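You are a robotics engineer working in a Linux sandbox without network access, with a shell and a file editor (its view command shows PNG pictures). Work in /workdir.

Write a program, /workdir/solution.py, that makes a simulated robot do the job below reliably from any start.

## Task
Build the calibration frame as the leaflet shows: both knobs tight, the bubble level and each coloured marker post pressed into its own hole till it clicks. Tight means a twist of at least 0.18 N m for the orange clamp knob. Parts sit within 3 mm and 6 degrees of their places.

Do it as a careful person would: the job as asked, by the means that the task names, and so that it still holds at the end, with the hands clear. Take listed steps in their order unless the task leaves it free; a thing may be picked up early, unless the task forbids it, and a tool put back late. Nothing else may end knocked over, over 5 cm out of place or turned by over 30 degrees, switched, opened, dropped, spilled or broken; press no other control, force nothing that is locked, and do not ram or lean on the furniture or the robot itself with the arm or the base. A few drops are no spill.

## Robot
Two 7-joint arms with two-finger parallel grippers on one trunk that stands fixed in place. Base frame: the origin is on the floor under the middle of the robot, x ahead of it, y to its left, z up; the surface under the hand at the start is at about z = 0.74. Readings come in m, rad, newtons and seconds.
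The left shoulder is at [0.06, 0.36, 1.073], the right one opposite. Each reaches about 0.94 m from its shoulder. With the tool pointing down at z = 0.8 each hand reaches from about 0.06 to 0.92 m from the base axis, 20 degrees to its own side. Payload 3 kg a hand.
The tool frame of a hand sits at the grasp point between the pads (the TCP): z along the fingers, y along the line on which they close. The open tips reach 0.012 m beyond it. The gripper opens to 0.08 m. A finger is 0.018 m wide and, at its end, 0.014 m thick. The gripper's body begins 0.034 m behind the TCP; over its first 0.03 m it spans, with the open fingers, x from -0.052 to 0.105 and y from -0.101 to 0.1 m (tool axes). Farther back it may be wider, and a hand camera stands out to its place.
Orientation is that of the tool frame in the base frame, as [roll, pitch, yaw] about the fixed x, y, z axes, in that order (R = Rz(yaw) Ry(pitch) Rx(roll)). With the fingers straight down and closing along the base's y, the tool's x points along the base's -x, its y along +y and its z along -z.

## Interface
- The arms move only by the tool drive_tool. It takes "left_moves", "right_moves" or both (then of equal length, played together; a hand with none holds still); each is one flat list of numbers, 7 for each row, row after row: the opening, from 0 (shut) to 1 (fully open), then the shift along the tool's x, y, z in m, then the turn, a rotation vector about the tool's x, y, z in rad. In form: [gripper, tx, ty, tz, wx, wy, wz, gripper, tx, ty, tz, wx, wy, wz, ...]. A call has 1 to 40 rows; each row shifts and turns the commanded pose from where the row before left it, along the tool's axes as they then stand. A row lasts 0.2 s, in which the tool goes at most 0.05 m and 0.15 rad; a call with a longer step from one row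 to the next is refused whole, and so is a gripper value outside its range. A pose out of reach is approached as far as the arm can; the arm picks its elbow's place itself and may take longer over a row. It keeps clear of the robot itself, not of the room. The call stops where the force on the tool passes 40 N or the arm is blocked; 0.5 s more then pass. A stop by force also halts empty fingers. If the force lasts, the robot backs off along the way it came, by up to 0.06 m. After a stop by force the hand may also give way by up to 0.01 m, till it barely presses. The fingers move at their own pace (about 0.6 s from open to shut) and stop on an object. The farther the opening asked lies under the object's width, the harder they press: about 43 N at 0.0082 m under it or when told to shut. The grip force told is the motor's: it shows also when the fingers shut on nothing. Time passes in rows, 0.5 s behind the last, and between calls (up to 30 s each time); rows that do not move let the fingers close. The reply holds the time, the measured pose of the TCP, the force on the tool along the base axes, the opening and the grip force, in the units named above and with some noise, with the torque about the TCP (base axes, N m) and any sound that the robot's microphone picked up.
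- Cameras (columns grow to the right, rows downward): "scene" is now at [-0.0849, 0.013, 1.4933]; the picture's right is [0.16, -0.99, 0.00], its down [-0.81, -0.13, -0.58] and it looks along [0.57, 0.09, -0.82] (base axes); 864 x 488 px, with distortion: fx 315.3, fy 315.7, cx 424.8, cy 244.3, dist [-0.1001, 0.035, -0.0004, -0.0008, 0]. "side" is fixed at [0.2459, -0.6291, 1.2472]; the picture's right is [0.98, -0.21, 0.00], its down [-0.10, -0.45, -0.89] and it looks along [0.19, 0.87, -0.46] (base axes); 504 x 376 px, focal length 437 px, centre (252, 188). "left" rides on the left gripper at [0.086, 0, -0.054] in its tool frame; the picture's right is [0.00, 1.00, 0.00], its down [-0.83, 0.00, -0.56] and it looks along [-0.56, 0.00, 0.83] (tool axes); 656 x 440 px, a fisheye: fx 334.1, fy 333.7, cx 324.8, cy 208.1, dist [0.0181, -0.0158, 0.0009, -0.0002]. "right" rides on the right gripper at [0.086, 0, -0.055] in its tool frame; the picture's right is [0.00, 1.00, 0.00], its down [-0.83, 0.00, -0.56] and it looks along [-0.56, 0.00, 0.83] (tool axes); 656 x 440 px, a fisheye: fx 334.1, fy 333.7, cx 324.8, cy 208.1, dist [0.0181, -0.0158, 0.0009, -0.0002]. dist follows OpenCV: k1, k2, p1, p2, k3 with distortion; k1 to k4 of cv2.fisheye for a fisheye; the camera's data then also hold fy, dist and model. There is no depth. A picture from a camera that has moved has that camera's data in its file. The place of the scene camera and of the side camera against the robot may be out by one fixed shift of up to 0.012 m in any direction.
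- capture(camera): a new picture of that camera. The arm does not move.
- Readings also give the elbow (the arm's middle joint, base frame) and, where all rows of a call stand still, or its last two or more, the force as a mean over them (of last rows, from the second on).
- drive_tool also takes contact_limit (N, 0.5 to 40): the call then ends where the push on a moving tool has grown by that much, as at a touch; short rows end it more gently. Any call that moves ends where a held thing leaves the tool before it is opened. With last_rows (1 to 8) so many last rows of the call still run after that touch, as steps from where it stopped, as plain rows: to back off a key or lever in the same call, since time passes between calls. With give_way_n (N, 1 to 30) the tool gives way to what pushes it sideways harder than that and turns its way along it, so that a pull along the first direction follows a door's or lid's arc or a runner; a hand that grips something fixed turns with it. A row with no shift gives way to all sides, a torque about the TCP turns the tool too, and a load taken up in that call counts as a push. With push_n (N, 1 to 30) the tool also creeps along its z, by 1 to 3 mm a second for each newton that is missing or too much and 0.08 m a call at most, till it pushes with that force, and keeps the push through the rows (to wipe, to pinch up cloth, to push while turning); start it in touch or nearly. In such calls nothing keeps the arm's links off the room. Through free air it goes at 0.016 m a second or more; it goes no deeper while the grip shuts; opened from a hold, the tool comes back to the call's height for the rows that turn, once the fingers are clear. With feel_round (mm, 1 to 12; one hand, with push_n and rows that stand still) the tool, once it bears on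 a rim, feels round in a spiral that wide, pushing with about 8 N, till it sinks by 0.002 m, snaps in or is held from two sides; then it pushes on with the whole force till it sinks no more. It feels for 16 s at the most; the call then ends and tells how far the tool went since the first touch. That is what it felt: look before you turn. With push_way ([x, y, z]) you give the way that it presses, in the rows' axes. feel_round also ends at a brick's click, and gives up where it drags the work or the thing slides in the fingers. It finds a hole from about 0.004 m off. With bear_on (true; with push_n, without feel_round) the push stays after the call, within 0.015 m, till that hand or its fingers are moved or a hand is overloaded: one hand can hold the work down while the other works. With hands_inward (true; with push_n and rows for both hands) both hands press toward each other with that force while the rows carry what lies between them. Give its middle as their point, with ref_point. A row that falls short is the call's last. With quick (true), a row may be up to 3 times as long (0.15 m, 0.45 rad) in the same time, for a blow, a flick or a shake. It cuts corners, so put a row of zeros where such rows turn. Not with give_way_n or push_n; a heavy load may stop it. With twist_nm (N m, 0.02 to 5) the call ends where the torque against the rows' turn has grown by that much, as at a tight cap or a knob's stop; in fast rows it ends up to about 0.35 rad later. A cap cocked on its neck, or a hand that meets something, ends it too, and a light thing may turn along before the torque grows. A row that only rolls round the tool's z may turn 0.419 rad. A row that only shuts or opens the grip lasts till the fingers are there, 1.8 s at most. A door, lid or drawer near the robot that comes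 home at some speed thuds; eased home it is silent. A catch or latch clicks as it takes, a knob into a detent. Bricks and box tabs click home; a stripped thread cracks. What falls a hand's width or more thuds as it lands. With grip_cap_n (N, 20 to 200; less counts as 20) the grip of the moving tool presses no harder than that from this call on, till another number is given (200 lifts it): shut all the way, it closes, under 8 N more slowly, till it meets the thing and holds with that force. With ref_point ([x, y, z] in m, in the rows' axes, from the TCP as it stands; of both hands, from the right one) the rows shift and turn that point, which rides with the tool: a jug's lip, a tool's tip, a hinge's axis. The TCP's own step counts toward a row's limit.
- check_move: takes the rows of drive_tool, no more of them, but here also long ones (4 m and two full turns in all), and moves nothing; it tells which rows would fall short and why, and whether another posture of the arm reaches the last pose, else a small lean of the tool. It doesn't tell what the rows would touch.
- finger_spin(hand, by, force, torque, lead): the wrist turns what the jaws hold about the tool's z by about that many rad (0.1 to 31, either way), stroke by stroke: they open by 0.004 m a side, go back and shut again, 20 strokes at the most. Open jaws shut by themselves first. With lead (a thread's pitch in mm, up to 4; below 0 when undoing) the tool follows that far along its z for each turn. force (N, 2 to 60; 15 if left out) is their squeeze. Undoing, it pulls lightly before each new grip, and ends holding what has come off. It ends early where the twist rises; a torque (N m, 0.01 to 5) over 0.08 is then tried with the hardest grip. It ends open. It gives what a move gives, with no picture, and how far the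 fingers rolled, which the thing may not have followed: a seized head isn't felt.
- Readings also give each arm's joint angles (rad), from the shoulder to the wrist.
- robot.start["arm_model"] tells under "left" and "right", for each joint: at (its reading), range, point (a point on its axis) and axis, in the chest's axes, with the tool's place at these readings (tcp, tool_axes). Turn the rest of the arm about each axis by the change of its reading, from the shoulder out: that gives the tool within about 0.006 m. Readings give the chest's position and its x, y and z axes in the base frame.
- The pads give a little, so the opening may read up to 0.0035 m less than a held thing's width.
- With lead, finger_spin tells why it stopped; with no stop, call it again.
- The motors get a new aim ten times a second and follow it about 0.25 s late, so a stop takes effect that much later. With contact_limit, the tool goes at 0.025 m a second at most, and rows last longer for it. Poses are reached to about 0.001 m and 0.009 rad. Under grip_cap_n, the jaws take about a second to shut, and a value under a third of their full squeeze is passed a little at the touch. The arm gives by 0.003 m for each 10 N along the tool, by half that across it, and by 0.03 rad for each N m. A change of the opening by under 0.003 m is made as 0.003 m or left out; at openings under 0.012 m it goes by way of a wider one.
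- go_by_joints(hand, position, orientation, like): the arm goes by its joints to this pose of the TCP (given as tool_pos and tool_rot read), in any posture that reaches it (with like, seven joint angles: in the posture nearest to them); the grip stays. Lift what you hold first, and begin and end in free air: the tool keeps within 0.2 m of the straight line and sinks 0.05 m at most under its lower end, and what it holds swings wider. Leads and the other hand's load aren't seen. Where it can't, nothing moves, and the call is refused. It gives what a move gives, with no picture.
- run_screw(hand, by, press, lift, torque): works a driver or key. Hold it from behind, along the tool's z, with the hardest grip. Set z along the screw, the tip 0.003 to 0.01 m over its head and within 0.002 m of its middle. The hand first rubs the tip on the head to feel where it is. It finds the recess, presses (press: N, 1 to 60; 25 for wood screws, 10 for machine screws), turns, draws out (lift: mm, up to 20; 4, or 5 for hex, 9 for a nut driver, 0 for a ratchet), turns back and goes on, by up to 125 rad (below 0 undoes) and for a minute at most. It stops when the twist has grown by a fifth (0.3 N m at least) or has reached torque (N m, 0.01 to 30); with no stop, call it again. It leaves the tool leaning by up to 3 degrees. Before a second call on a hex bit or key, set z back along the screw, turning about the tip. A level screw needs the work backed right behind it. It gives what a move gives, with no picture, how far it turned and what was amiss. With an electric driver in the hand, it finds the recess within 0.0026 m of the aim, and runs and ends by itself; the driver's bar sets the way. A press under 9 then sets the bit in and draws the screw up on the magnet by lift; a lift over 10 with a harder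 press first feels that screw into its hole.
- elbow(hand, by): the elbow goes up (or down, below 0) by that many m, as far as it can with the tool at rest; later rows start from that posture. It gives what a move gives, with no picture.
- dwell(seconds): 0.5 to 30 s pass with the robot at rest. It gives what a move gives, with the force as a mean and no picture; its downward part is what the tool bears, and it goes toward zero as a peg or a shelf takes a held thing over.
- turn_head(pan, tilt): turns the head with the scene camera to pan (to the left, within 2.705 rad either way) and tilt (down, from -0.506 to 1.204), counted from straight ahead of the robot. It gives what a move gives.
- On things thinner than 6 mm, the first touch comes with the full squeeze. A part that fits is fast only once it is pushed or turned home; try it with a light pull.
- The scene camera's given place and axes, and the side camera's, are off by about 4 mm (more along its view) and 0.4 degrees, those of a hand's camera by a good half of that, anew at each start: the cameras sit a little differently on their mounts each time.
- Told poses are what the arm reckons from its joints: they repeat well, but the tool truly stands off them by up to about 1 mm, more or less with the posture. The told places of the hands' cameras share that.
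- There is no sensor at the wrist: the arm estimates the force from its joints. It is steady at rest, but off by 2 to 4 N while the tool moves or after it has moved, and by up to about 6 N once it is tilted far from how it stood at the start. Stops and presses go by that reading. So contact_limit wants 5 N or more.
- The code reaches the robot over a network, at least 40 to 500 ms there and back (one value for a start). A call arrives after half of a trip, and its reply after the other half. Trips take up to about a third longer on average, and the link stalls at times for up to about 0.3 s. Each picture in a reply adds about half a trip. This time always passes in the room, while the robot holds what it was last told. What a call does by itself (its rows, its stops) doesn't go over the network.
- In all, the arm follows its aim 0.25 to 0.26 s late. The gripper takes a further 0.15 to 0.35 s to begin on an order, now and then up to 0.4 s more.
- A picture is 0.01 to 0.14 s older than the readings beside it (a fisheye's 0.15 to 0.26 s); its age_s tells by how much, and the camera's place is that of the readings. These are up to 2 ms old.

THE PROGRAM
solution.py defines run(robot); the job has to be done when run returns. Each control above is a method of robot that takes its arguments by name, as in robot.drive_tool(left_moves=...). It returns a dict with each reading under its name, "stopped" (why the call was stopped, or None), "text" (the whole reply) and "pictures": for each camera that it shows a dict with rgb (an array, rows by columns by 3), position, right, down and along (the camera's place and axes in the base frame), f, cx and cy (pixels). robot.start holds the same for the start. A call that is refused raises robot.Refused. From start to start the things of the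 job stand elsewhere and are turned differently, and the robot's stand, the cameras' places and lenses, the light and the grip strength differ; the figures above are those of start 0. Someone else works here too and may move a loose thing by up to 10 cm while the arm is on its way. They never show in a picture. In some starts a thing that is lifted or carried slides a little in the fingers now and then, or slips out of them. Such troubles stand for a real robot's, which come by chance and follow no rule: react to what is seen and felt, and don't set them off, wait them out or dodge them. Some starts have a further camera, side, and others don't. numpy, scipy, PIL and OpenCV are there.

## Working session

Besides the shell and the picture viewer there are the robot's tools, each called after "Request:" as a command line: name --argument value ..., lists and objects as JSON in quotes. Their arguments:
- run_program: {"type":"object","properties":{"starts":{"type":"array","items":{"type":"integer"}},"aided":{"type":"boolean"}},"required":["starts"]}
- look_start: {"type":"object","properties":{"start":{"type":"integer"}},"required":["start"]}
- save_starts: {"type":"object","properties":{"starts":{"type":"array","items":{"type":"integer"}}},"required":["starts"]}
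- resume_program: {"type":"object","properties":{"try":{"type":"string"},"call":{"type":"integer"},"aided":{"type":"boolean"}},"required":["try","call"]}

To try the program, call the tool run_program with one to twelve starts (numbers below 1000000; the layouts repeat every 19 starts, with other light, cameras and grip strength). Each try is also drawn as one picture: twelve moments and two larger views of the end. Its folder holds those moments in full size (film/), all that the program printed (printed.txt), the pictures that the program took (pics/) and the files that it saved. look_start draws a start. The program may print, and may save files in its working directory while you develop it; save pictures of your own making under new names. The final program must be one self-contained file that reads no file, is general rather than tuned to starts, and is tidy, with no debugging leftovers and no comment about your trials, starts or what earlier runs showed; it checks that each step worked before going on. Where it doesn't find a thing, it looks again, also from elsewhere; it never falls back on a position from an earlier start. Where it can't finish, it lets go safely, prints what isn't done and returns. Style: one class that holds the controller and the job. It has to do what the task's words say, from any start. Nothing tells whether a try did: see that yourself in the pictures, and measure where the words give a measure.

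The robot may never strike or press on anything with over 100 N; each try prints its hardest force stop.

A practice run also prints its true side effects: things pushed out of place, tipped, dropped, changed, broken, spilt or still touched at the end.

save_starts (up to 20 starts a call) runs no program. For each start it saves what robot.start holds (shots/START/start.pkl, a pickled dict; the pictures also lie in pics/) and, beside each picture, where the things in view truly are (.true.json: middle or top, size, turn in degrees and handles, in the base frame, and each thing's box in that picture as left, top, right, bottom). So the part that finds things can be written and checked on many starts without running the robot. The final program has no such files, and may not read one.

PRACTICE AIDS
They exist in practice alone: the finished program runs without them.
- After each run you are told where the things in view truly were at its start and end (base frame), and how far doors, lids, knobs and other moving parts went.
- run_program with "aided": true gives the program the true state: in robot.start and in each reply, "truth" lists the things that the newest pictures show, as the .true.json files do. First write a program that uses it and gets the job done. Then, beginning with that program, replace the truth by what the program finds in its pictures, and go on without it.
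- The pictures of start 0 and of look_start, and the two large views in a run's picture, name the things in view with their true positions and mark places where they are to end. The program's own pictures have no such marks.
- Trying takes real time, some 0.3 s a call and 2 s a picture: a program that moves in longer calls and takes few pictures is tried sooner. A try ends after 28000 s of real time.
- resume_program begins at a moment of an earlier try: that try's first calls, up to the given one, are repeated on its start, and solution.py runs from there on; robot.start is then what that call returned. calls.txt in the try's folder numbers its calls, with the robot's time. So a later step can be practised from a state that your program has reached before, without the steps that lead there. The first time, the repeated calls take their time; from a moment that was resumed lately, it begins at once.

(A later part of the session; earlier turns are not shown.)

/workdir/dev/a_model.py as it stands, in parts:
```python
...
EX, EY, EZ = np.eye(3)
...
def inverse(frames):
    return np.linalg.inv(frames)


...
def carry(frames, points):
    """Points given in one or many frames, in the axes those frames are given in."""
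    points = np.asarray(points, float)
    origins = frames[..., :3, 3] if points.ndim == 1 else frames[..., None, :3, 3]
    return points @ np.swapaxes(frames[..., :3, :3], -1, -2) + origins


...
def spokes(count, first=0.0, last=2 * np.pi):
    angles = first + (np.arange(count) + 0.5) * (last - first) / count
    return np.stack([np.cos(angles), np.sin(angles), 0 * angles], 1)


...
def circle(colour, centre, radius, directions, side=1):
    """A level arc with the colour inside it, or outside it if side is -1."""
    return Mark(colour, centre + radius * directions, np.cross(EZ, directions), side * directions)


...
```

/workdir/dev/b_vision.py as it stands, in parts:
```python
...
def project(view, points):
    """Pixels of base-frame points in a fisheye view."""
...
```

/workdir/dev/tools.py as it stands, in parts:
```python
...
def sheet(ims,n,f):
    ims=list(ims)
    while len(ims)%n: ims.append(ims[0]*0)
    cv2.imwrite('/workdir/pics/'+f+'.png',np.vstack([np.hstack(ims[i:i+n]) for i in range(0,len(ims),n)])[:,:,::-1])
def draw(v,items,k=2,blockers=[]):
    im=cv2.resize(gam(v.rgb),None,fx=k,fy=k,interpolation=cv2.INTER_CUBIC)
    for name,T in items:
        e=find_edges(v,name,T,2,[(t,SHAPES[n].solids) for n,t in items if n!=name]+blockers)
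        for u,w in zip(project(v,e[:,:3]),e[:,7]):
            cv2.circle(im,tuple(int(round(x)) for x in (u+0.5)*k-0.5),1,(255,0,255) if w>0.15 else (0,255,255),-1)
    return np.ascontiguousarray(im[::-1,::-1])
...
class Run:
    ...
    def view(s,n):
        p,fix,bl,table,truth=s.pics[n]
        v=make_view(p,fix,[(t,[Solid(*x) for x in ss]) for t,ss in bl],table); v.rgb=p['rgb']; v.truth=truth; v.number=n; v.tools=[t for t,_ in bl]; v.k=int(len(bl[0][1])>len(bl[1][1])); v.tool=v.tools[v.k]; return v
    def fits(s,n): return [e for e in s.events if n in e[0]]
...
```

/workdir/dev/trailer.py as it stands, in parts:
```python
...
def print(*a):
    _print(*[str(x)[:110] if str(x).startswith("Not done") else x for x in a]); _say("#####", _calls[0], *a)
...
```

```bash
cd /workdir; sed -n 290,560p dev/d_robot.py; cat dev/trailer.py; cat dev/tools.py; cat dev/z.py dev/t21.py dev/t13.py
```

```text
            self.jaws(giver, load.grip.opening)
        finally:
            free = OTHER[self.load.hand] if self.load else taker
            if gap_between(self.tool(free), PARKED[free]) > 0.03:
                self.jaws(free, max(self.openings[free], grip.opening))
                self.move(free, self.tool(free) @ pose(-0.12 * EZ), 0.02)
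        self.park(giver)

    def let_go(self, hand, opening):
        self.load = None
        self.jaws(hand, opening)
        self.nudge(hand, HOVER * EZ, 0.015)

    def put_down(self, goal):
        """Sets the held part down on the table and looks where it has come to lie."""
        load = self.load
        tool = goal @ inverse(load.frame)
        self.travel(load.hand, moved(tool, 0.018 * EZ))
        self.settle(load.hand, moved(tool, 0.018 * EZ))
        if self.lower(load.hand, tool[2, 3] - 0.0003) > 0.012:
            self.fail(load.hand, tool, f"something lies where the {load.name} was to go")
        self.update({load.name: goal})
        self.let_go(load.hand, load.grip.opening)
        self.locate(load.hand, load.name)

    def picks(self, name):
        load = self.load
        return [(0, load.hand, load.grip, None)] if load else list(picks_of(self.scene, name))

    def set_aside(self, name):
        """Lays a part on a free place, or first a neighbour that keeps the hands from it."""
        scene, middle = self.scene, self.scene.poses[name][:3, 3]
        loose = [part for part in PARTS if part not in scene.fitted and norm(scene.poses[part][:3, 3] - middle) < 0.2]
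        for part in [name] if self.load else sorted(loose, key=lambda part: norm(scene.poses[part][:3, 3] - middle)):
            plan, spot = plan_aside(scene, part, self.picks(part))
            if np.isfinite(plan.cost):
                return self.take(part, plan) and self.put_down(spot)
        raise RuntimeError(f"neither hand can move the {name}")

    # ------------------------------------------------------------ fitting

    def seat(self, name):
        return self.scene.poses[base_of(name)] @ seat_of(name)

    def aim(self, name, rise=0.0):
        """The tool pose that puts the held part so far above its seat."""
        return moved(self.seat(name) @ inverse(self.load.frame), rise * EZ)

    def bases(self, name):
        return [base_of(name)] if name in POSTS else ["corner"] + [arm for arm in ARMS if arm in self.scene.fitted]

    def sink_by_feel(self, name, hand):
        """Lowers an arm, a knob or the level, feeling round wherever it bears on a rim."""
        floor, slack = (0.004, 0.0035) if name in KNOBS else (0.0, 0.004)
        for _ in range(4):
            if self.lower(hand, self.aim(name, floor - 0.001)[2, 3]) < slack + 0.001:
                return
            self.drive(hand, [STILL] * 10, push_n=12 if name in ARMS else 8, feel_round=5 if name in ARMS else 4,
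                       push_way=(-self.tool(hand)[2, :3]).tolist())
        self.fail(hand, self.aim(name), f"the {name} does not go down onto its seat")

    def sink_by_sight(self, name, hand):
        """Lowers a post into its hole. Where its pin lands on the bar, the picture tells how far off it is."""
        for attempt in range(6):
            if self.lower(hand, self.aim(name)[2, 3]) < 0.0045 or self.snapped:
                return
            view = self.look(hand)
            score, frame = find_standing(view, name, view.tool @ self.load.frame)
            if score > 0.12:
                self.load.frame = inverse(view.tool) @ frame
                self.update({name: frame})
            self.track(view, self.bases(name))
            self.nudge(hand, 0.004 * EZ)
            self.settle(hand, moved(self.aim(name, PIN + 0.003), 0.001 * (attempt > 0) * spokes(4)[attempt % 4]))
        self.fail(hand, self.aim(name), f"the {name} does not find its hole")

    def fit_held(self, name):
        """Fits the held part, lets go of it and checks it by sight."""
        hand, grip, entry = self.load.hand, self.load.grip, entry_height(name)
        if name in ARMS:
            outside = unit(self.seat(name)[:3, 0] - self.scene.poses["corner"][:3, :2].sum(1))
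            self.travel(hand, moved(self.aim(name, entry + 0.03), 0.045 * outside), descend=False)
        else:
            self.travel(hand, self.aim(name, entry + 0.018))
        view = self.look(hand)
        if (self.measure_load([view]) or 0) > 0.02 and name not in POSTS:
            return self.set_aside(name)
        self.track(view, self.bases(name))
        self.move(hand, moved(self.aim(name), (self.height(hand) - self.aim(name)[2, 3]) * EZ), 0.02)
        self.settle(hand, self.aim(name, entry + 0.004))
        self.snapped = False
        (self.sink_by_sight if name in POSTS else self.sink_by_feel)(name, hand)
        self.update({name: self.seat(name)})
        self.scene.fitted.append(name)
        self.placed.add(name)
        self.load = None
        if name in KNOBS:
            self.nudge(hand, -0.0005 * EZ)
            self.strokes(hand, FIRST_STROKES)
        elif name not in ARMS:
            self.press(hand, 24)
        self.let_go(hand, grip.opening)
        if (name in POSTS or name == "level") and not self.snapped:
            self.press_from_above(name, hand)
        self.confirm(name, hand)

    def press_from_above(self, name, hand):
        """Presses a part that has not clicked yet with the shut fingertips."""
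        top = carry(self.seat(name), cloud(name)[:, 2].max() * EZ)
        tool = moved(self.tool(hand), top - carry(self.tool(hand), 0.012 * EZ))
        self.jaws(hand, 0)
        self.settle(hand, moved(tool, 0.008 * EZ))
        self.lower(hand, tool[2, 3])
        self.press(hand, 30)
        self.nudge(hand, 0.03 * EZ, 0.015)
        self.jaws(hand, 0.05)

    def confirm(self, name, hand):
        view = self.look(hand)
        self.track(view, self.bases(name))
        score, frame = seated_fit([view], name, self.seat(name), self.scene.poses)
        if score < EXPECTED:
            raise RuntimeError(f"the {name} does not show on its seat")
        self.update({name: frame})

    # ------------------------------------------------------------ the knobs

    def strokes(self, hand, count):
        """Grips a knob, turns it, lets go and turns back, so many times."""
        step = np.array([0, 0, PITCH / (2 * np.pi), 0, 0, 1]) * STROKE / 3
        forth, back = [(0, *STILL)] + [(0, *step)] * 3, [(LOOSE, *STILL)] + [(LOOSE, *-step)] * 3
        if self.play(hand, (forth + back) * (count - 1) + forth, grip_cap_n=45) or not self.holds(hand, WHEEL):
            raise RuntimeError("the jaws lost the knob")
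        self.play(hand, back)

    def resists(self, hand):
        """Turns a knob slowly by one stroke; tells whether it stood against that with the twist of a tight one."""
        start = self.tool(hand)
        self.jaws(hand, 0)
        stopped = self.drive(hand, [(0, 0, 0, 0, 0, STROKE / 8)] * 8, twist_nm=1.25 * TIGHT)
        self.jaws(hand, LOOSE)
        self.move(hand, start)
        return stopped

    def screw_down(self, hand, knob):
        """Runs a knob down its thread and goes on until it has stood against several strokes."""
        self.strokes(hand, int(2 * np.pi * THREAD / PITCH / STROKE) - FIRST_STROKES)
        stops = []
        while sum(stops[-4:]) < 3:
            if len(stops) > 30:
                raise RuntimeError(f"the {knob} does not get tight")
            stops.append(self.resists(hand))
            self.strokes(hand, 1)

    def tighten(self):
        """One hand holds the frame by its long arm while the other screws both knobs tight."""
        cost, holder, hold, tools = plan_tightening(self.scene)
        if np.isinf(cost):
            raise RuntimeError("the hands can't hold the frame and turn the knobs where it stands")
        turner, grip = OTHER[holder], grips_of("first knob")[0]
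        self.park(turner)
        self.travel(holder, moved(self.scene.poses["long arm"] @ hold, HOVER * EZ), grip.opening)
        self.track(self.look(holder), self.bases("level"))
        self.close_on(holder, self.scene.poses["long arm"] @ hold, grips_of("long arm")[0])
        for knob in [knob for knob in KNOBS if knob not in self.tight]:
            self.travel(turner, moved(self.seat(knob) @ tools[knob], HOVER * EZ), grip.opening)
            self.track(self.look(turner), self.bases(knob))
            self.close_on(turner, self.seat(knob) @ tools[knob], grip)
            self.screw_down(turner, knob)
            self.tight.append(knob)
            self.let_go(turner, grip.opening)
            self.confirm(knob, turner)
        self.park(turner)
        self.let_go(holder, grip.opening)

    # ------------------------------------------------------------ the job

    def open_points(self):
        fitted = self.scene.fitted if self.scene else []
        return ([f"the {name} is not fitted" for name in PARTS if name not in fitted]
                + [f"the {knob} is not tight" for knob in KNOBS if knob not in self.tight])

    def advance(self):
        """Does the next thing that the leaflet's order and the state of the table call for."""
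        scene = self.scene
        for name in ("corner", *PARTS):
            if name not in scene.poses:
                raise RuntimeError(f"the {name} is not to be seen")
        if scene.site is None:
            scene.site = scene.poses["corner"] if scene.fitted else plan_site(scene)[1]
            if scene.site is None:
                raise RuntimeError("there is no room to build the frame")
        for name in PARTS:
            if name not in scene.fitted and in_the_way(scene, name, scene.site, 0.011):
                return self.set_aside(name)
        if not scene.fitted and gap_between(scene.poses["corner"], scene.site) > 0.012:
            plan = plan_carry(scene, "corner", picks_of(scene, "corner"), scene.site)
            if np.isinf(plan.cost):
                raise RuntimeError("neither hand can bring the corner piece to its place")
            return self.take("corner", plan) and self.put_down(scene.site)
        if set(KNOBS) <= set(scene.fitted) and len(self.tight) < len(KNOBS):
            return self.tighten()
        name = next(name for name in PARTS if name not in scene.fitted)
        plan = plan_fit(scene, name)
        if np.isinf(plan.cost):
            return self.set_aside(name)
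        return self.take(name, plan) and self.fit_held(name)

    def free_hands(self):
        """Lets go of the work, lays a held part down and takes both hands up."""
        for hand in HANDS:
            if not (self.load and self.load.hand == hand):
                self.jaws(hand, max(self.openings[hand], min(self.reading[f"{hand}_opening"] + PLAY, WIDEST), 0.033))
            if self.height(hand) < TABLE + 0.12:
                self.nudge(hand, 0.04 * EZ, 0.01)
        if self.load:
            self.park(OTHER[self.load.hand])
            self.set_aside(self.load.name)

    def run(self):
        surveyed, setbacks = False, 0
        for _ in range(120):
            try:
                if not surveyed:
                    if self.scene:
                        self.free_hands()
                    self.survey()
                    if not self.open_points():
                        return
                    surveyed = True
                self.advance()
                surveyed = bool(self.open_points())
            except (RuntimeError, self.robot.Refused) as setback:
                print(f"Setback: {setback}.")
                surveyed, setbacks = False, setbacks + 1
                if setbacks > SETBACKS:
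                    break
        self.give_up()

    def give_up(self):
        """Sets down whatever is still held, clears the hands and says what is left to do."""
        with suppress(RuntimeError, self.robot.Refused):
            if self.load:
                self.lower(self.load.hand, TABLE + 0.015, 0.005)
                self.let_go(self.load.hand, self.load.grip.opening)
            self.free_hands()
            for hand in HANDS:
                self.park(hand)
        print("Not done: " + "; ".join(self.open_points() or ["the last check"]) + ".")


def run(robot):
    FrameBuilder(robot).run()


# ======== development trailer
import pickle as _pk, time as _tm, traceback as _tb
_L = []
_STOP = globals().get("_STOP", {})
def _say(*a):
    _L.append(" ".join(str(x) for x in a))
def _f(v):
    if isinstance(v, np.ndarray):
        if v.shape == (4, 4): return "<%s y%.0f t%.0f>" % (np.round(v[:3, 3] * 1000, 1).tolist(), np.degrees(yaw_of(v)), np.degrees(np.arccos(min(1, abs(v[2, 2])))))
        return str(np.round(v, 4).tolist())
    if isinstance(v, (float, np.floating)): return "%.4f" % v
    if isinstance(v, Plan): return "plan(%.1f %s %s w%s)" % (v.cost, v.picker, v.placer, v.grip.width)
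    if isinstance(v, (str, int, bool, type(None), np.bool_)): return str(v)
    return "."
_depth = [0]; _calls = [0]; _pics = []; _events = []
def _wrap(name, enter):
    old = getattr(FrameBuilder, name)
    def new(self, *a, **k):
        head = " " * _depth[0] + name + "(" + ",".join(_f(x) for x in a) + ")"
        if enter: _say("%d %.0fs" % (_calls[0], self.reading["time"]), head)
        _depth[0] += 1
        try: r = old(self, *a, **k)
        finally: _depth[0] -= 1
        if not enter:
            h = a[0] if a and isinstance(a[0], str) and a[0] in HANDS else None
            x = "" if not h else " z=%.1f F=%s o=%.1f g=%s" % (1000 * (self.height(h) - TABLE), self.reading[h + "_ft_force"], 1000 * self.reading[h + "_opening"], self.reading[h + "_finger_force"])
            if name == "resists":
                if _L[-1].startswith("  tw"): _L[-1] += " %d" % r
                else: _say("  tw %d" % r)
            else: _say("%d" % _calls[0], head, "->", _f(r), x)
        return r
    setattr(FrameBuilder, name, new)
for _n in "survey take hand_over put_down set_aside fit_held press_from_above confirm tighten free_hands give_up".split(): _wrap(_n, True)
for _n in "lower press measure_load resists close_on".split(): _wrap(_n, False)
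_fit = fit; _quiet = [False]
_fh = find_held
def find_held(views, name, tool, expected, play):
    r = _fh(views, name, tool, expected, play); d = inverse(tool) @ r[1] @ inverse(expected) @ tool
    _say("      held p%d" % views[0].number, name, "%.2f" % r[0], np.round((carry(d, PAD) - PAD) * 1000, 1).tolist(), np.round(np.degrees(turn_of(d)), 1).tolist())
    _events.append(([v.number for v in views], {name: expected}, {}, (), dict(centre=carry(tool, PAD), tool=tool, play=play), (r[0], {name: r[1]})))
    return r
def fit(views, parts, others, *a, **k):
    r = _fit(views, parts, others, *a, **k)
    if len(views) <= 2:
        n = list(parts)[0]; d = (carry(r[1][n], middle_of(n)) - carry(parts[n], middle_of(n))) * 1000
        _say("      fit p%d" % views[0].number, "+".join(x[:6] for x in parts), "%.2f" % r[0], np.round(d, 1).tolist(), np.round(np.degrees(turn_of(r[1][n] @ inverse(parts[n]))), 1).tolist())
        _events.append(([v.number for v in views], parts, dict(others), a, k, r))
    return r
_mv = make_view
def make_view(picture, fix, blockers, table=None):
    v = _mv(picture, fix, blockers, table); v.number = len(_pics)
    _pics.append((picture, fix, [(t, [tuple(x) for x in s]) for t, s in blockers], table, _truth[0]))
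    return v
_truth = [None]; _states = []
SETBACKS = 6
class _Robot:
    def __init__(s, r): s.r = r; s.start = r.start; s.Refused = r.Refused
    def __getattr__(s, name):
        def call(**k):
            _calls[0] += 1
            r = getattr(s.r, name)(**k)
            if r.get("truth"): _truth[0] = r["truth"]
            if name != "capture": _states.append((_calls[0], name, k, {a: b for a, b in r.items() if a not in ("pictures", "truth")}))
            ex = [l.split("; the commanded")[0] for l in r["text"].split("\n") if not l.startswith(("time", "left", "right", "chest", "head", "stops so")) and "changed by as much" not in l and not ("twist_nm" in k and "stopped" in l and ("twist" in l or "torque" in l))]
            if name != "capture" and ex: _say("   !", _calls[0], ex)
            return r
        return call
_print = print
def print(*a):
    _print(*[str(x)[:110] if str(x).startswith("Not done") else x for x in a]); _say("#####", _calls[0], *a)
def run(robot):
    b = FrameBuilder(_Robot(robot)); t = _tm.time()
    try:
        globals().get("_main", lambda b: b.run())(b)
    except Exception:
        print(_tb.format_exc()[-900:])
    finally:
        _print("calls", _calls[0], "pics", len(_pics), "sim %.0f real %.0f cpu %.0f" % (b.reading["time"], _tm.time() - t, _tm.process_time()), "asides", sum("set_aside" in l for l in _L))
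        open("log.txt", "w").write("\n".join(_L) + "\n")
        _pk.dump(_states, open("states.pkl", "wb"))
        _pk.dump((_pics, _events, b.scene and vars(b.scene), b.fixes, b.table_colours), open("data.pkl", "wb"))
import glob,pickle,sys
src=''.join(open('/workdir/dev/'+f).read() for f in sorted(__import__('os').listdir('/workdir/dev')) if f[1]=='_' and f[0] in 'abcd' and f.endswith('.py'))
exec(src)
np.set_printoptions(precision=4,suppress=True,linewidth=200)
def mount_of(start,h):
    p=start['pictures'][h]; told=pose(p['position'],np.stack([p[k] for k in ('right','down','along')],1))
    return inverse(pose(start[h+'_tool_pos'],Rotation.from_euler('xyz',start[h+'_tool_rot']).as_matrix()))@told
def lv(f,mount,fix=np.eye(4)):
    r=pickle.load(open(f,'rb')); h,p=list(r['pictures'].items())[0]
    v=make_view(p,fix,[(eye_of(p)@inverse(mount),PALM[:2]+finger_solids(r['last'][h+'_opening']))]); v.rgb=p['rgb']; v.truth=r.get('truth'); return v
def gam(im,g=0.6): return (255*(im/255.)**g).astype('uint8')
def sheet(ims,n,f):
    ims=list(ims)
    while len(ims)%n: ims.append(ims[0]*0)
    cv2.imwrite('/workdir/pics/'+f+'.png',np.vstack([np.hstack(ims[i:i+n]) for i in range(0,len(ims),n)])[:,:,::-1])
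def draw(v,items,k=2,blockers=[]):
    im=cv2.resize(gam(v.rgb),None,fx=k,fy=k,interpolation=cv2.INTER_CUBIC)
    for name,T in items:
        e=find_edges(v,name,T,2,[(t,SHAPES[n].solids) for n,t in items if n!=name]+blockers)
        for u,w in zip(project(v,e[:,:3]),e[:,7]):
            cv2.circle(im,tuple(int(round(x)) for x in (u+0.5)*k-0.5),1,(255,0,255) if w>0.15 else (0,255,255),-1)
    return np.ascontiguousarray(im[::-1,::-1])
def show(T): return np.round(np.r_[T[:3,3]*1000,np.degrees(turn_of(T))],2)
def survey_of(n,fix=None):
    st,out=pickle.load(open(glob.glob('/workdir/runs/019_start%d/survey.pkl'%n)[0],'rb')); vs=[]; truth={}
    for h,p,last,t in out:
        v=make_view(p,np.eye(4) if fix is None else fix[h],[(eye_of(p)@inverse(mount_of(st,h)),PALM[:2]+finger_solids(last[h+'_opening']))]); v.rgb=p['rgb']; v.side=h; vs.append(v)
        for x in t: truth[x['name'],tuple(x['centre'])]=x
    return vs,list(truth.values())
def true_poses(truth):
    out={}; k=0
    for t in truth:
        n,c,a=t['name'],np.array(t['centre']),np.radians(t['yaw'])
        base=flat(c[0],c[1],TABLE,a)
        if 'corner' in n: out['corner']=base@pose((-0.0305,-0.0305,0))
        elif 'frame arm' in n: out[n.split()[0]+' arm']=base@pose((-(ARMS[n.split()[0]+' arm'][0]+BAR_START)/2,0,0))
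        elif 'knob' in n and k<2: out[list(KNOBS)[k]]=base; k+=1
        elif 'level' in n: out['level']=base
        elif 'post' in n:
            m=n.split()[0]+' post'
            out[m]=flat(c[0],c[1],c[2]-POSTS[m][2]/2) if t['tilt']<20 else flat(c[0],c[1],TABLE,a+np.pi)@pose((-POSTS[m][2]/2,0,0))@SHAPES[m].rests[0]
        elif 'calibration' in n: out['leaflet']=flat(c[0],c[1],TABLE,a+np.pi/2)@pose((-0.0965,0,0))@SHAPES['leaflet'].rests[0]
    if 'blue post' in out: out['rack']=flat(out['blue post'][0,3]-0.048,out['blue post'][1,3],TABLE)
    return out
class Run:
    def __init__(s,tag):
        s.dir=glob.glob('/workdir/runs/%s'%tag)[0]
        s.pics,s.events,s.scene,s.fixes,s.tables=pickle.load(open(s.dir+'/data.pkl','rb'))
    def view(s,n):
        p,fix,bl,table,truth=s.pics[n]
        v=make_view(p,fix,[(t,[Solid(*x) for x in ss]) for t,ss in bl],table); v.rgb=p['rgb']; v.truth=truth; v.number=n; v.tools=[t for t,_ in bl]; v.k=int(len(bl[0][1])>len(bl[1][1])); v.tool=v.tools[v.k]; return v
    def fits(s,n): return [e for e in s.events if n in e[0]]
    def best(s,n):
        out={}
        for e in s.fits(n):
            for name,T in e[5][1].items():
                if name not in out or e[5][0]>out[name][0]: out[name]=(e[5][0],T)
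        return out
    def im(s,n,k=1.5,crop=None):
        v=s.view(n); im=draw(v,[(a,b[1]) for a,b in s.best(n).items()],k)
        cv2.putText(im,'p%d'%n,(10,30),0,1,(255,255,255),2)
        return im
    def refix(s,fixes):
        for n in range(len(s.pics)):
            k=int(len(s.pics[n][2][0][1])>len(s.pics[n][2][1][1])); p=list(s.pics[n]); p[1]=fixes[HANDS[k]]; s.pics[n]=tuple(p)
# zoom on a post's pin: TAG n n n ...
exec(open('/workdir/dev/tools.py').read())
ims=[]
for a in sys.argv[1:]:
    if '_' in a: r=Run(a); continue
    n=int(a); v=r.view(n); b=r.best(n); name=[x for x in b if x in POSTS][0]; k=4
    im=draw(v,[(x,y[1]) for x,y in b.items()],k)
    F=b[name][1]; sz=np.array(v.size[::-1])
    for P,c in ((carry(F,0.0028*spokes(16)),(0,255,255)),):
        for u in project(v,P): cv2.circle(im,tuple(int(x) for x in (sz-0.5-u)*k),1,c,-1)
    u=((sz-project(v,carry(F,0.015*EZ)))*k).astype(int); u[1]=np.clip(u[1],220,im.shape[0]-260)
    im=np.ascontiguousarray(im[u[1]-220:u[1]+260,u[0]-160:u[0]+160]); cv2.putText(im,'p%d'%n,(5,25),0,0.8,(255,255,0),2); ims.append(im)
    tr=[x for x in v.truth if name.split()[0] in x['name'] and 'post' in x['name']]
    if tr: print(n,name,'fit mid',(carry(F,POSTS[name][2]/2*EZ)*1000).round(1),'tilt %.1f'%np.degrees(np.arccos(F[2,2])),'truth',tr[0]['centre'],tr[0]['tilt'],'tool',show(v.tool)[:3],v.tool[:2,0].round(2))
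sheet(ims,5,'v')
exec(open('/workdir/dev/tools.py').read())
# in-air estimate of the pin against the standing one
plays=[(0.0008,0.0015,0.03),(0.0006,0.0006,0.008),(0.0008,0.0015,0.08)]
for d in sorted(glob.glob('/workdir/runs/026_start*/data.pkl')):
    r=Run(d.split('/')[-2]); seen=set(); last=None
    for e in r.events:
        n=e[0][0]; name=list(e[1])[0]
        if name not in POSTS or len(e[0])>1: continue
        if 'play' in e[4]: last=(n,name,e); cur=None
        elif 'centre' in e[4] and n not in seen:
            seen.add(n); v=r.view(n); n0,_,e0=last; v0=r.view(n0); nominal=inverse(v0.tool)@e0[1][name]
            first=cur is None
            if first: cur=nominal
            sc,F=find_standing(v,name,v.tool@cur); cur=inverse(v.tool)@F
            tr=[x for x in v.truth if name.split()[0] in x['name'] and 'post' in x['name']]
            hole=carry(r.best(n)[base_of(name)][1]@seat_of(name),PIN*EZ); ax=flat(0,0,0,yaw_of(v.tool))[:3,:3]
            out='%s p%d %-6s %.2f tilt %.1f/%s pin-hole %s'%(d.split('/')[-2][4:],n,name[:6],sc,np.degrees(np.arccos(F[2,2])),tr and tr[0]['tilt'],((F[:3,3]-hole)@ax*1000).round(1)[:2])
            if first:
                out+=' | nominal %s'%((nominal-cur)[:3,3]*1000).round(1)
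                for pl in plays: out+=' %s'%((inverse(v0.tool)@find_held([v0],name,v0.tool,v0.tool@nominal,pl)[1]-cur)[:3,3]*1000).round(1)
            if first or len(sys.argv)>1 and name==sys.argv[1]+' post': print(out)
exec(open('/workdir/dev/tools.py').read())
import resource,time
r=Run(sys.argv[1]); n=int(sys.argv[2]); fitted=list(PARTS[:int(sys.argv[3])])
vs=[r.view(k) for k in range(n,n+10)]; print('rss',resource.getrusage(0).ru_maxrss//1024)
_sf=seated_fit
def seated_fit(v,name,seat,o):
    s,f=_sf(v,name,seat,o); print('  seat',name,'%.2f'%s,(1000*(f-seat)[:3,3]).round(1),[round(float(shown(v,p,f[None],solids_of(o,name))[0]),2) for p in SHAPES[name].probes]); return s,f
_bf=best_fit
def best_fit(v,name,st,o,**k):
    s,f=_bf(v,name,st,o,**k)
    if name=='corner' and f is not None: print('  corner %.2f'%s,show(f),[round(float(shown(v,p,f[None],solids_of(o,name))[0]),2) for p in SHAPES[name].probes])
    return s,f
t=time.time(); sc=take_stock(vs,fitted); print(sc.fitted,[p for p in ('corner','rack',*PARTS) if p not in sc.poses],'%.1fs'%(time.time()-t),'rss',resource.getrusage(0).ru_maxrss//1024)
sheet([cv2.resize(draw(v,list(sc.poses.items()),1.5),None,fx=0.54,fy=0.54,interpolation=cv2.INTER_AREA) for v in vs[:9]],3,'v')
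```

```bash
cd /workdir; free -m; nproc; ls runs | tail -15; (python dev/t13.py 026_start5 144 9; python dev/t13.py 026_start2 76 5; python dev/t13.py 026_start0 0 0; python dev/t13.py 026_start7 0 0) 2>&1 | tail -70
```

```text
               total        used        free      shared  buff/cache   available
Mem:            3984         351        2973          13         889        3633
Swap:              0           0           0
2
023_start7
023_start8
023_start9
026_start0
026_start10
026_start11
026_start12
026_start13
026_start2
026_start3
026_start5
026_start6
026_start7
026_start8
026_start9
rss 276
  corner 0.36 [ 984.75  622.14  739.98    0.01   -0.   -153.17] [0.72, 0.88]
  seat long arm 0.00 [-2.4 12.1  0. ] [0.01, 0.97, 0.04, 0.8, 0.02]
  seat short arm 0.00 [-6.7 -9.5 -0.2] [0.01, 0.97, 0.01, 0.01]
  corner 0.35 [1006.51  608.39  739.99    0.03   -0.01 -169.08] [0.69, 0.97]
  seat long arm 0.00 [-0.9 -9.6 -0. ] [0.01, 0.97, 0.02, 0.9, 0.02]
  seat short arm 0.00 [-13.2 -17.2  -0.2] [0.01, 0.97, 0.01, 0.01]
  corner 0.22 [ 954.96  624.98  739.97   -0.01    0.02 -119.09] [0.64, 0.69]
  seat long arm 0.00 [ 0.6 15.   0.1] [0.01, 0.97, 0.02, 0.64, 0.02]
  seat short arm 0.00 [-3.5 -1.1 -0. ] [0.01, 0.93, 0.02, 0.02]
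  corner 0.63 [530.41 193.88 739.45   0.03  -0.07 -60.23] [0.64, 0.99]
  seat long arm 0.77 [-0.7 -0.7  0.3] [0.82, 0.94, 0.96, 0.99, 0.93]
  seat short arm 0.89 [ 0.6 -0.4  0.1] [0.97, 0.94, 0.98, 0.9]
  corner 0.60 [530.57 193.98 739.35   0.04  -0.08 -60.34] [0.61, 0.98]
  seat long arm 0.76 [-0.8 -0.8  0.3] [0.83, 0.94, 0.96, 0.99, 0.82]
  seat short arm 0.90 [ 0.4 -0.5  0.1] [0.97, 0.95, 0.98, 0.91]
  corner 0.60 [530.57 194.02 739.35   0.04  -0.08 -60.36] [0.61, 0.98]
  seat long arm 0.77 [-0.8 -0.9  0.3] [0.84, 0.94, 0.96, 0.99, 0.82]
  seat short arm 0.90 [ 0.4 -0.5  0.1] [0.97, 0.95, 0.98, 0.91]
  corner 0.61 [530.47 194.05 739.44   0.05  -0.06 -60.29] [0.61, 0.99]
  seat long arm 0.75 [-0.7 -0.9  0.3] [0.82, 0.94, 0.97, 0.99, 0.82]
  seat short arm 0.89 [ 0.5 -0.6  0.1] [0.97, 0.94, 0.98, 0.9]
  seat long arm 0.77 [-0.7 -0.7  0.3] [0.82, 0.94, 0.96, 0.99, 0.93]
  seat short arm 0.89 [ 0.6 -0.4  0.1] [0.97, 0.94, 0.98, 0.9]
  seat first knob 0.98 [-0.5 -0.1  0.6] [0.99, 0.99]
  seat second knob 0.97 [ 0.4  0.3 -0.3] [0.99, 0.98]
  seat level 0.50 [0.2 0.2 0.4] [0.99, 0.5]
  seat green post 0.78 [-0.1  0.  -0. ] [0.88, 0.99, 0.79]
  seat red post 0.88 [-0.1  0.   0.2] [0.94, 0.98, 0.9]
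  seat yellow post 0.84 [-0.3 -0.3  0. ] [0.94, 0.99, 0.81]
  seat blue post 0.87 [ 0.  -0.1 -0. ] [0.9, 0.98, 0.96]
['long arm', 'short arm', 'first knob', 'second knob', 'level', 'green post', 'red post', 'yellow post', 'blue post'] [] 16.3s rss 395
rss 244
  corner 0.31 [ 780.98  525.46  739.95   -0.      0.01 -126.65] [0.69, 0.81]
  seat long arm 0.00 [ 5.  -0.8  0. ] [0.01, 0.99, 0.0, 0.67, 0.0]
  seat short arm 0.00 [-19.4 -29.9  -0.1] [0.02, 0.98, 0.0, 0.01]
  corner 0.39 [ 796.07  530.86  739.95    0.02    0.01 -141.06] [0.73, 0.82]
  seat long arm 0.01 [-4.8  6.4 -0. ] [0.02, 0.99, 0.0, 0.74, 0.0]
  seat short arm 0.00 [-18.3 -23.6  -0.1] [0.0, 0.99, 0.0, 0.0]
  corner 0.28 [ 855.05  524.33  739.95   -0.01    0.01 -126.12] [0.73, 0.74]
  seat long arm 0.00 [ 5.6  6.5 -0. ] [0.01, 0.99, 0.0, 0.69, 0.0]
  seat short arm 0.00 [ -8.5 -26.6  -0. ] [0.01, 0.98, 0.01, 0.01]
  corner 0.55 [633.26 -31.26 739.73  -0.02  -0.05 117.86] [0.56, 0.99]
  seat long arm 0.77 [2.2 0.6 0.4] [0.81, 0.95, 0.99, 0.99, 0.98]
  seat short arm 0.86 [1.  0.8 0.3] [0.92, 0.95, 0.99, 0.96]
  corner 0.58 [633.3  -31.23 739.76  -0.02  -0.05 117.89] [0.59, 0.99]
  seat long arm 0.77 [2.2 0.6 0.4] [0.81, 0.95, 0.99, 0.99, 0.98]
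  seat short arm 0.86 [0.9 0.8 0.3] [0.92, 0.94, 0.99, 0.96]
  corner 0.60 [633.29 -31.24 739.76  -0.02  -0.04 117.89] [0.61, 0.99]
  seat long arm 0.77 [2.2 0.6 0.4] [0.81, 0.95, 0.99, 0.99, 0.98]
  seat short arm 0.86 [0.9 0.8 0.3] [0.92, 0.94, 0.99, 0.96]
  seat long arm 0.77 [2.2 0.6 0.4] [0.81, 0.95, 0.99, 0.99, 0.98]
  seat short arm 0.86 [0.9 0.8 0.3] [0.92, 0.94, 0.99, 0.96]
  seat first knob 0.97 [-0.1 -0.5  0.4] [0.99, 0.99]
  seat second knob 0.97 [0.6 0.4 0.6] [0.99, 0.98]
  seat level 0.49 [1.3 0.3 0.2] [0.99, 0.5]
['long arm', 'short arm', 'first knob', 'second knob', 'level'] [] 15.6s rss 370
rss 271
  corner 0.69 [433.93  71.5  739.81  -0.02  -0.04 -19.03] [0.85, 0.98]
  corner 0.69 [433.94  71.49 739.81  -0.02  -0.04 -19.03] [0.85, 0.98]
  corner 0.30 [ 435.9    76.22  739.91   -0.01    0.   -113.09] [0.61, 0.89]
[] [] 19.7s rss 397
rss 203
  corner 0.69 [629.36  91.9  739.54  -0.05  -0.05  84.37] [0.91, 0.99]
  corner 0.26 [634.26 153.28 739.9    0.01  -0.01 -93.74] [0.57, 0.89]
  corner 0.27 [568.37  98.7  739.97   0.02  -0.03 -95.53] [0.61, 0.88]
[] [] 19.1s rss 331
```

```bash
cd /workdir; python dev/t21.py 2>&1 | cut -c1-190
```

```text
start0 p86 green  0.42 tilt 4.4/5 pin-hole [3.3 0.5] | nominal [-1.1  1.  -0.5] [-4.1  0.1  2.3] [-1.6  0.1 -0.1] [-4.9  0.1  2.4]
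start0 p122 blue p 0.44 tilt 0.3/1 pin-hole [-1.6 -0.5] | nominal [ 1.1 -1.  -0.3] [ 1.  -0.4 -1.1] [ 0.7 -0.4 -0.7] [ 1.  -0.4 -1.1]
start0 p126 white  0.14 tilt 1.6/0 pin-hole [-2.7  1.5] | nominal [ 2.4  1.  -1.4] [ 0.4 -0.1  0.5] [ 2.2 -0.2 -1.5] [ 0.1 -0.1  0.4]
start11 p63 green  0.60 tilt 7.6/5 pin-hole [ 5.1 -0. ] | nominal [-3.8 -0.9 -0.8] [-5.9 -0.1  2.9] [-5.  -0.1  2.9] [-6.1 -0.1  2.9]
start11 p67 red po 0.85 tilt 0.4/1 pin-hole [ 0.3 -1.4] | nominal [-0.3  1.  -0.3] [-0.4 -0.2  0.6] [-0.2 -0.2  0.3] [-0.4 -0.2  0.6]
start11 p79 white  0.26 tilt 1.0/1 pin-hole [-2.3 -0.2] | nominal [ 1.8  1.3 -0.6] [ 2.   0.5 -2.6] [ 1.2  0.6 -1.5] [ 2.1  0.5 -2.6]
start2 p38 green  0.80 tilt 0.6/5 pin-hole [ 2.3 -0.2] | nominal [-1.6 -0.7  0.5] [-5.3  0.2  2.8] [-3.8  0.2  2.6] [-2.9  0.2  1. ]
start2 p67 green  0.94 tilt 3.2/7 pin-hole [3.7 0.1] | nominal [0.6 0.  0.1] [-4.4  0.4  2. ] [-2.2  0.4  2. ] [-8.1  0.4  3.9]
start3 p40 green  0.78 tilt 6.1/4 pin-hole [ 5.6 -0.1] | nominal [-4.2  0.3 -0.4] [-5.1 -0.5  2.6] [-5.1 -0.5  2.8] [-5.2 -0.5  2.6]
start3 p52 yellow 0.29 tilt 1.5/1 pin-hole [-1.2 -0.2] | nominal [-0.4 -0.1 -0.8] [ 0.8  0.2 -1.6] [-0.1  0.1 -1.1] [-6.   0.6  4.5]
start5 p49 green  0.91 tilt 8.2/6 pin-hole [6.4 0. ] | nominal [-2.3  0.3 -1.9] [-7.5  0.2  3.8] [-3.7  0.2  1.6] [-9.3  0.2  4.8]
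start5 p75 red po 0.69 tilt 1.6/1 pin-hole [-2.2  0.8] | nominal [ 0.7  1.4 -0.7] [ 2.1  0.4 -1.8] [ 0.9  0.4 -0.7] [ 2.3  0.4 -1.8]
start5 p98 red po 0.43 tilt 1.4/3 pin-hole [-1.6 -0.6] | nominal [-1.2  0.4 -1.5] [ 2.  -0.4 -1.4] [ 0.5 -0.4 -0.7] [ 2.1 -0.4 -1.3]
start5 p129 blue p 0.37 tilt 1.0/1 pin-hole [-1.2  0.5] | nominal [ 0.5 -0.4 -0. ] [ 1.1  0.1 -1.3] [ 0.1  0.1 -0.2] [ 1.2  0.1 -1.2]
start5 p135 white  0.18 tilt 1.9/1 pin-hole [-2.3  0.7] | nominal [ 2.4 -0.  -0.6] [ 2.4 -0.2 -2.7] [ 1.7  0.  -1. ] [ 2.5 -0.2 -2.7]
start6 p40 green  0.94 tilt 1.1/6 pin-hole [3.7 0.6] | nominal [-1.  -0.2 -2.9] [-3.9 -0.1  1.3] [-2.4 -0.2  0.9] [-4.2 -0.1  1.2]
start6 p65 red po 0.42 tilt 1.5/1 pin-hole [ 2.9 -0.4] | nominal [-1.2  1.2  0.1] [-2.3 -0.3  2. ] [-1.3 -0.3  0.3] [-3.2 -0.3  2.6]
start7 p47 green  0.62 tilt 6.8/6 pin-hole [ 4.5 -0.1] | nominal [-5.6 -0.4  0.3] [-5.   0.1  1.6] [-4.9  0.1  1.2] [-4.9  0.1  1.6]
start7 p51 red po 0.56 tilt 1.2/1 pin-hole [-0.9  0.3] | nominal [-0.9  1.2 -0.8] [ 0.9  0.5 -0.8] [-1.9  0.5  2.2] [ 1.4  0.5 -1.1]
start7 p60 blue p 0.62 tilt 1.2/1 pin-hole [-0.5  0.2] | nominal [ 0.1  0.1 -0.5] [ 0.9  0.2 -1.5] [-0.   0.2 -0.6] [ 0.9  0.2 -1.5]
start7 p64 white  0.28 tilt 1.2/0 pin-hole [-1.5 -0.5] | nominal [ 2.2 -1.  -0.9] [ 1.8 -1.  -0.8] [ 2.  -1.  -0.9] [ 1.8 -1.  -0.8]
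start9 p55 green  0.74 tilt 4.1/2 pin-hole [ 3.6 -0.8] | nominal [-3.1  0.8 -0.1] [-3.5  0.5  1.1] [-2.9  0.5  0.7] [-3.5  0.5  1.1]
start9 p59 red po 0.39 tilt 0.9/0 pin-hole [-1.1  0.5] | nominal [ 1.   0.5 -0.8] [ 0.7  0.5 -1.8] [ 0.3  0.5 -1.1] [ 0.8  0.5 -1.8]
start9 p72 blue p 0.40 tilt 0.6/1 pin-hole [-1.  -0.4] | nominal [-1.4 -1.2 -0.9] [ 0.5 -0.3 -0.6] [-0.5 -0.3 -0.2] [ 0.6 -0.3 -0.6]
start9 p95 blue p 0.48 tilt 0.2/1 pin-hole [ 2.1 -0.9] | nominal [-2.1 -1.3 -1.1] [-0.6 -0.5  0.5] [-0.9 -0.5 -0.1] [-0.9 -0.5  0.9]
```

```bash
cd /workdir; cat > dev/t22.py <<'EOF'
exec(open('/workdir/dev/tools.py').read())
col=sys.argv[2] if len(sys.argv)>2 else 'green'
for d in sorted(glob.glob('/workdir/runs/%s_start*/data.pkl'%sys.argv[1])):
    r=Run(d.split('/')[-2]); out=[]
    ns=sorted({n for e in r.events for n in e[0] if col+' post' in e[1]})
    for n in ns:
        tr=[x for x in r.pics[n][4] if col in x['name'] and 'post' in x['name']]
        if tr:
            bl=r.pics[n][2]; k=int(len(bl[0][1])>len(bl[1][1])); tool=bl[k][0]
            out.append('p%d t%s y%s %s'%(n,tr[0]['tilt'],tr[0]['yaw'],np.round(1000*carry(inverse(tool),tr[0]['centre']),0)))
    print(d.split('/')[-2],' | '.join(out))
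EOF
python dev/t22.py 026 green; grep -n "green" -A12 runs/026_start3/log.txt | sed -n 1,70p | cut -c1-170
```

```text
026_start0 p82 t87 y146.0 [-14.  -1.  55.] | p83 t44 y102.0 [-14.  -0.   4.] | p84 t44 y102.0 [-1.  0. 74.] | p85 t2 y98.0 [-1. -0. 24.] | p86 t5 y98.0 [-1.  1. 23.] | p87 t6 y98.0 [-0.  1. 23.] | p88 t6 y98.0 [-1.  0. 23.] | p89 t7 y98.0 [ 0. -0. 23.] | p90 t8 y98.0 [ 1.  0. 23.] | p91 t9 y98.0 [ 1.  0. 23.] | p92 t38 y101.0 [-15.   1.  56.] | p93 t38 y101.0 [ 1.  0. 23.] | p94 t87 y159.0 [-14.  -0.  54.] | p105 t87 y159.0 [-15.  -1.  55.] | p106 t45 y110.0 [-13.  -0.   5.] | p107 t45 y110.0 [-0. -0. 74.] | p108 t2 y74.0 [ 0.  0. 24.] | p109 t0 y74.0 [-1. -0. 73.]
026_start10 p32 t87 y172.0 [-14.  -1.  56.] | p33 t44 y-100.0 [-1. -0. 74.] | p34 t44 y-100.0 [-14.  -0.   4.] | p35 t2 y-98.0 [-0.  0. 25.] | p36 t0 y-98.0 [-1. -0. 75.]
026_start11 p56 t87 y144.0 [-42.  97.  69.] | p57 t87 y144.0 [16. -2. 55.] | p58 t87 y-88.0 [16.  0. 55.] | p59 t87 y-88.0 [-13.   0.  56.] | p60 t45 y34.0 [-2.  0. 73.] | p61 t45 y34.0 [-15.   1.   3.] | p62 t0 y75.0 [-1.  1. 25.] | p63 t5 y75.0 [ 0. -0. 24.] | p64 t0 y74.0 [-3. -2. 69.]
026_start2 p34 t87 y-121.0 [-15.   2.  55.] | p35 t47 y-100.0 [ 1. -1. 71.] | p36 t47 y-100.0 [-16.   0.   6.] | p37 t3 y-98.0 [ 1. -0. 22.] | p38 t5 y-98.0 [ 2.  0. 22.] | p39 t8 y-98.0 [ 2.  0. 22.] | p40 t11 y-98.0 [ 3.  0. 22.] | p41 t13 y-98.0 [ 4.  0. 22.] | p42 t17 y-98.0 [ 6. -0. 22.] | p43 t20 y-98.0 [ 6.  0. 21.] | p44 t24 y-98.0 [ 6.  0. 22.] | p45 t24 y-98.0 [-16.   0.  61.] | p46 t31 y-98.0 [ 6. -0. 22.] | p47 t31 y-98.0 [-14.  -0.  57.] | p48 t36 y-99.0 [ 6. -0. 21.] | p49 t36 y-99.0 [-14.   1.  53.] | p50 t87 y156.0 [-12.  -0.  54.] | p61 t87 y156.0 [-15.   1.  55.] | p62 t66 y-110.0 [ 6. -0. 73.] | p63 t66 y-110.0 [-15.   0.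  11.] | p64 t55 y-104.0 [-1. -1. 71.] | p65 t55 y-104.0 [-15.  -1.  10.] | p66 t1 y-70.0 [-0. -0. 23.] | p67 t7 y-70.0 [ 0.  0. 23.] | p68 t9 y-70.0 [ 1. -0. 23.] | p69 t10 y-70.0 [ 2. -1. 22.] | p70 t12 y-70.0 [ 2. -0. 22.] | p71 t14 y-70.0 [ 3. -0. 23.] | p72 t17 y-70.0 [ 4. -1. 22.] | p73 t28 y-100.0 [ 4. -0. 22.] | p74 t28 y-100.0 [-16.   1.  59.] | p75 t87 y157.0 [-17.  -0.  59.]
026_start3 p36 t87 y132.0 [-13.  -1.  56.] | p37 t45 y109.0 [-15.  -1.   4.] | p38 t45 y109.0 [-0.  0. 73.] | p39 t2 y88.0 [ 1. -0. 23.] | p40 t4 y88.0 [ 1.  0. 23.] | p41 t7 y89.0 [ 2.  0. 23.] | p42 t0 y98.0 [-3.  2. 70.]
026_start5 p45 t87 y-31.0 [-14.   1.  56.] | p46 t44 y-102.0 [-2.  2. 74.] | p47 t44 y-102.0 [-14.  -0.   3.] | p48 t1 y-68.0 [-1.  0. 25.] | p49 t6 y-68.0 [-0.  0. 25.] | p50 t7 y-68.0 [-0.  0. 25.] | p51 t9 y-69.0 [ 1. -1. 24.] | p52 t11 y-68.0 [ 1. -1. 25.] | p53 t14 y-68.0 [ 3. -1. 25.] | p54 t16 y-68.0 [ 3. -0. 25.] | p55 t32 y-100.0 [ 3. -1. 25.] | p56 t32 y-100.0 [-12.   1.  59.] | p57 t87 y157.0 [-13.  -1.  55.] | p68 t87 y157.0 [-14.   1.  55.] | p69 t44 y-99.0 [ 0.  0. 73.] | p70 t44 y-99.0 [-14.  -1.   5.] | p71 t1 y-36.0 [-0.  0. 25.] | p72 t0 y-36.0 [-1.  1. 74.]
026_start6 p34 t87 y93.0 [-37.   1.  46.] | p35 t87 y-158.0 [-37.  -0.  42.] | p36 t87 y-158.0 [-14.  -2.  56.] | p37 t44 y-84.0 [-0.  1. 73.] | p38 t44 y-84.0 [-14.  -1.   4.] | p39 t2 y-56.0 [-1. -0. 26.] | p40 t6 y-56.0 [ 0. -0. 26.] | p41 t7 y-56.0 [ 1. -0. 26.] | p42 t9 y-56.0 [ 1. -0. 25.] | p43 t8 y-56.0 [ 1. -0. 26.] | p44 t13 y-55.0 [ 3. -1. 25.] | p45 t13 y-55.0 [ 2. -0. 25.] | p46 t32 y-85.0 [ 2. -1. 25.] | p47 t32 y-85.0 [-12.   1.  58.] | p58 t87 y-40.0 [-13.  -1.  54.] | p59 t44 y-18.0 [-2. -0. 74.] | p60 t44 y-18.0 [-13.  -0.   4.] | p61 t1 y34.0 [-0.  0. 25.] | p62 t0 y35.0 [ 1.  0.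 74.]
026_start7 p43 t87 y32.0 [-15.   2.  55.] | p44 t44 y-114.0 [-2. -1. 74.] | p45 t44 y-114.0 [-13.  -0.   3.] | p46 t5 y-78.0 [-0. -0. 23.] | p47 t6 y-78.0 [ 1. -0. 23.] | p48 t0 y-80.0 [-0. -1. 69.]
026_start9 p49 t87 y96.0 [-9.  8. 62.] | p50 t87 y-159.0 [-9.  8. 61.] | p51 t87 y-159.0 [-14.  -0.  55.] | p52 t45 y-93.0 [ 0.  1. 72.] | p53 t45 y-93.0 [-15.  -1.   4.] | p54 t1 y-93.0 [ 1.  1. 23.] | p55 t2 y-93.0 [ 2.  1. 23.] | p56 t0 y-93.0 [ 2.  1. 71.]
111:337 614s take(green post,plan(0.0 left right w0.0146))
112:      fit p36 green  0.79 [0.6, -0.7, -0.1] [0.0, -0.0, -0.1]
113-345   lower(left,0.7537,0.0050) -> -0.0006  z=13.1 F=[1.5, 0.3, -0.3] o=28.6 g=0.1
114-347  close_on(left,<[552.8, 248.4, 753.7] y63 t0>,.) -> None  z=13.1 F=[0.7, -1.1, -1.6] o=13.7 g=34.3
115-348 626s  hand_over()
116:      held p37 green post 0.63 [-0.2, 0.6, -1.6] [-0.0, 3.2, -0.1]
117-360   measure_load(.,.) -> 0.0048 
118:372 660s fit_held(green post)
119:      held p39 green post 0.81 [-0.4, -0.7, 3.0] [0.1, -0.5, 0.0]
120-376  measure_load(.) -> 0.0036 
121-      fit p39 short  0.73 [-1.1, -0.7, -0.2] [0.0, -0.1, 0.5]
122-382  lower(right,0.8122) -> 0.0060  z=78.2 F=[-1.5, -0.5, -0.3] o=17.4 g=34.5
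123:      fit p40 green  0.62 [-1.1, -3.4, -0.2] [1.0, 0.5, -0.0]
124-      fit p40 short  0.72 [0.0, 0.1, -0.2] [-0.0, -0.0, -0.1]
125-390  lower(right,0.8094) -> 0.0085  z=77.9 F=[1.0, -1.5, 0.2] o=17.4 g=33.3
126:      fit p41 green  0.64 [-0.1, -1.3, -0.1] [0.5, -0.0, -0.0]
127-      fit p41 short  0.72 [0.4, 0.2, -0.2] [0.0, -0.1, 0.0]
128-398  lower(right,0.8087) -> 0.0035  z=72.2 F=[1.8, 0.1, -0.5] o=17.4 g=33.9
129-409  press(right,24) -> None  z=70.7 F=[4.8, -0.2, -1.1] o=17.1 g=33.5
130:411 698s  press_from_above(green post,right)
131-416   lower(right,0.8267) -> 0.0003  z=87.0 F=[0.4, -0.3, -0.6] o=0.0 g=25.2
132-   ! 422 ['heard: snap']
133-423   press(right,30) -> None  z=85.8 F=[-0.2, 0.3, 0.7] o=0.0 g=24.2
134:425 710s  confirm(green post,right)
135-      fit p42 short  0.72 [-0.0, 0.3, -0.0] [0.0, -0.0, -0.1]
136:      fit p42 green  0.60 [-0.4, -1.5, -0.0] [-0.0, -0.0, 0.0]
137-427 712s take(red post,plan(0.0 right right w0.008))
138-      fit p43 red po 0.71 [-0.3, -0.6, -0.1] [0.0, 0.0, 0.0]
139-436   lower(right,0.8112,0.0050) -> 0.0001  z=71.3 F=[-0.1, 0.0, -0.7] o=33.3 g=0.1
140-438  close_on(right,<[647.0, -131.0, 811.2] y-135 t0>,.) -> None  z=71.3 F=[0.1, 0.0, -0.6] o=7.3 g=34.2
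141-439 724s fit_held(red post)
142-      held p44 red post 0.92 [-0.8, -0.7, 2.0] [0.4, 0.3, -0.0]
143-444  measure_load(.) -> 0.0027 
144-      fit p44 short  0.69 [-0.5, -0.0, -0.0] [-0.0, 0.0, -0.0]
145-449  lower(right,0.8248) -> 0.0001  z=84.9 F=[-0.1, -0.1, 0.0] o=7.3 g=33.4
146-   ! 455 ['heard: snap']
147-456  press(right,24) -> None  z=83.3 F=[1.5, 0.3, 0.6] o=7.3 g=34.0
148-458 742s  confirm(red post,right)
```

```bash
cd /workdir; cat > dev/t23.py <<'EOF'
exec(open('/workdir/dev/tools.py').read())
ims=[]
for tag,n in (('026_start3',39),('026_start11',62),('026_start2',37),('026_start7',46)):
    r=Run(tag); v=r.view(n); e=[e for e in r.fits(n) if 'play' in e[4]][0]; name='green post'; k=4
    F=e[1][name]
    im=draw(v,[(name,F)],k); sz=np.array(v.size[::-1])
    for u in project(v,carry(F,0.0028*spokes(16))): cv2.circle(im,tuple(int(x) for x in (sz-0.5-u)*k),1,(0,255,255),-1)
    u=((sz-project(v,carry(F,0.03*EZ)))*k).astype(int)
    ims.append(np.ascontiguousarray(im[u[1]-330:u[1]+370,u[0]-190:u[0]+190]))
sheet(ims,4,'v')
EOF
python dev/t23.py
```

```text
(no output)
```

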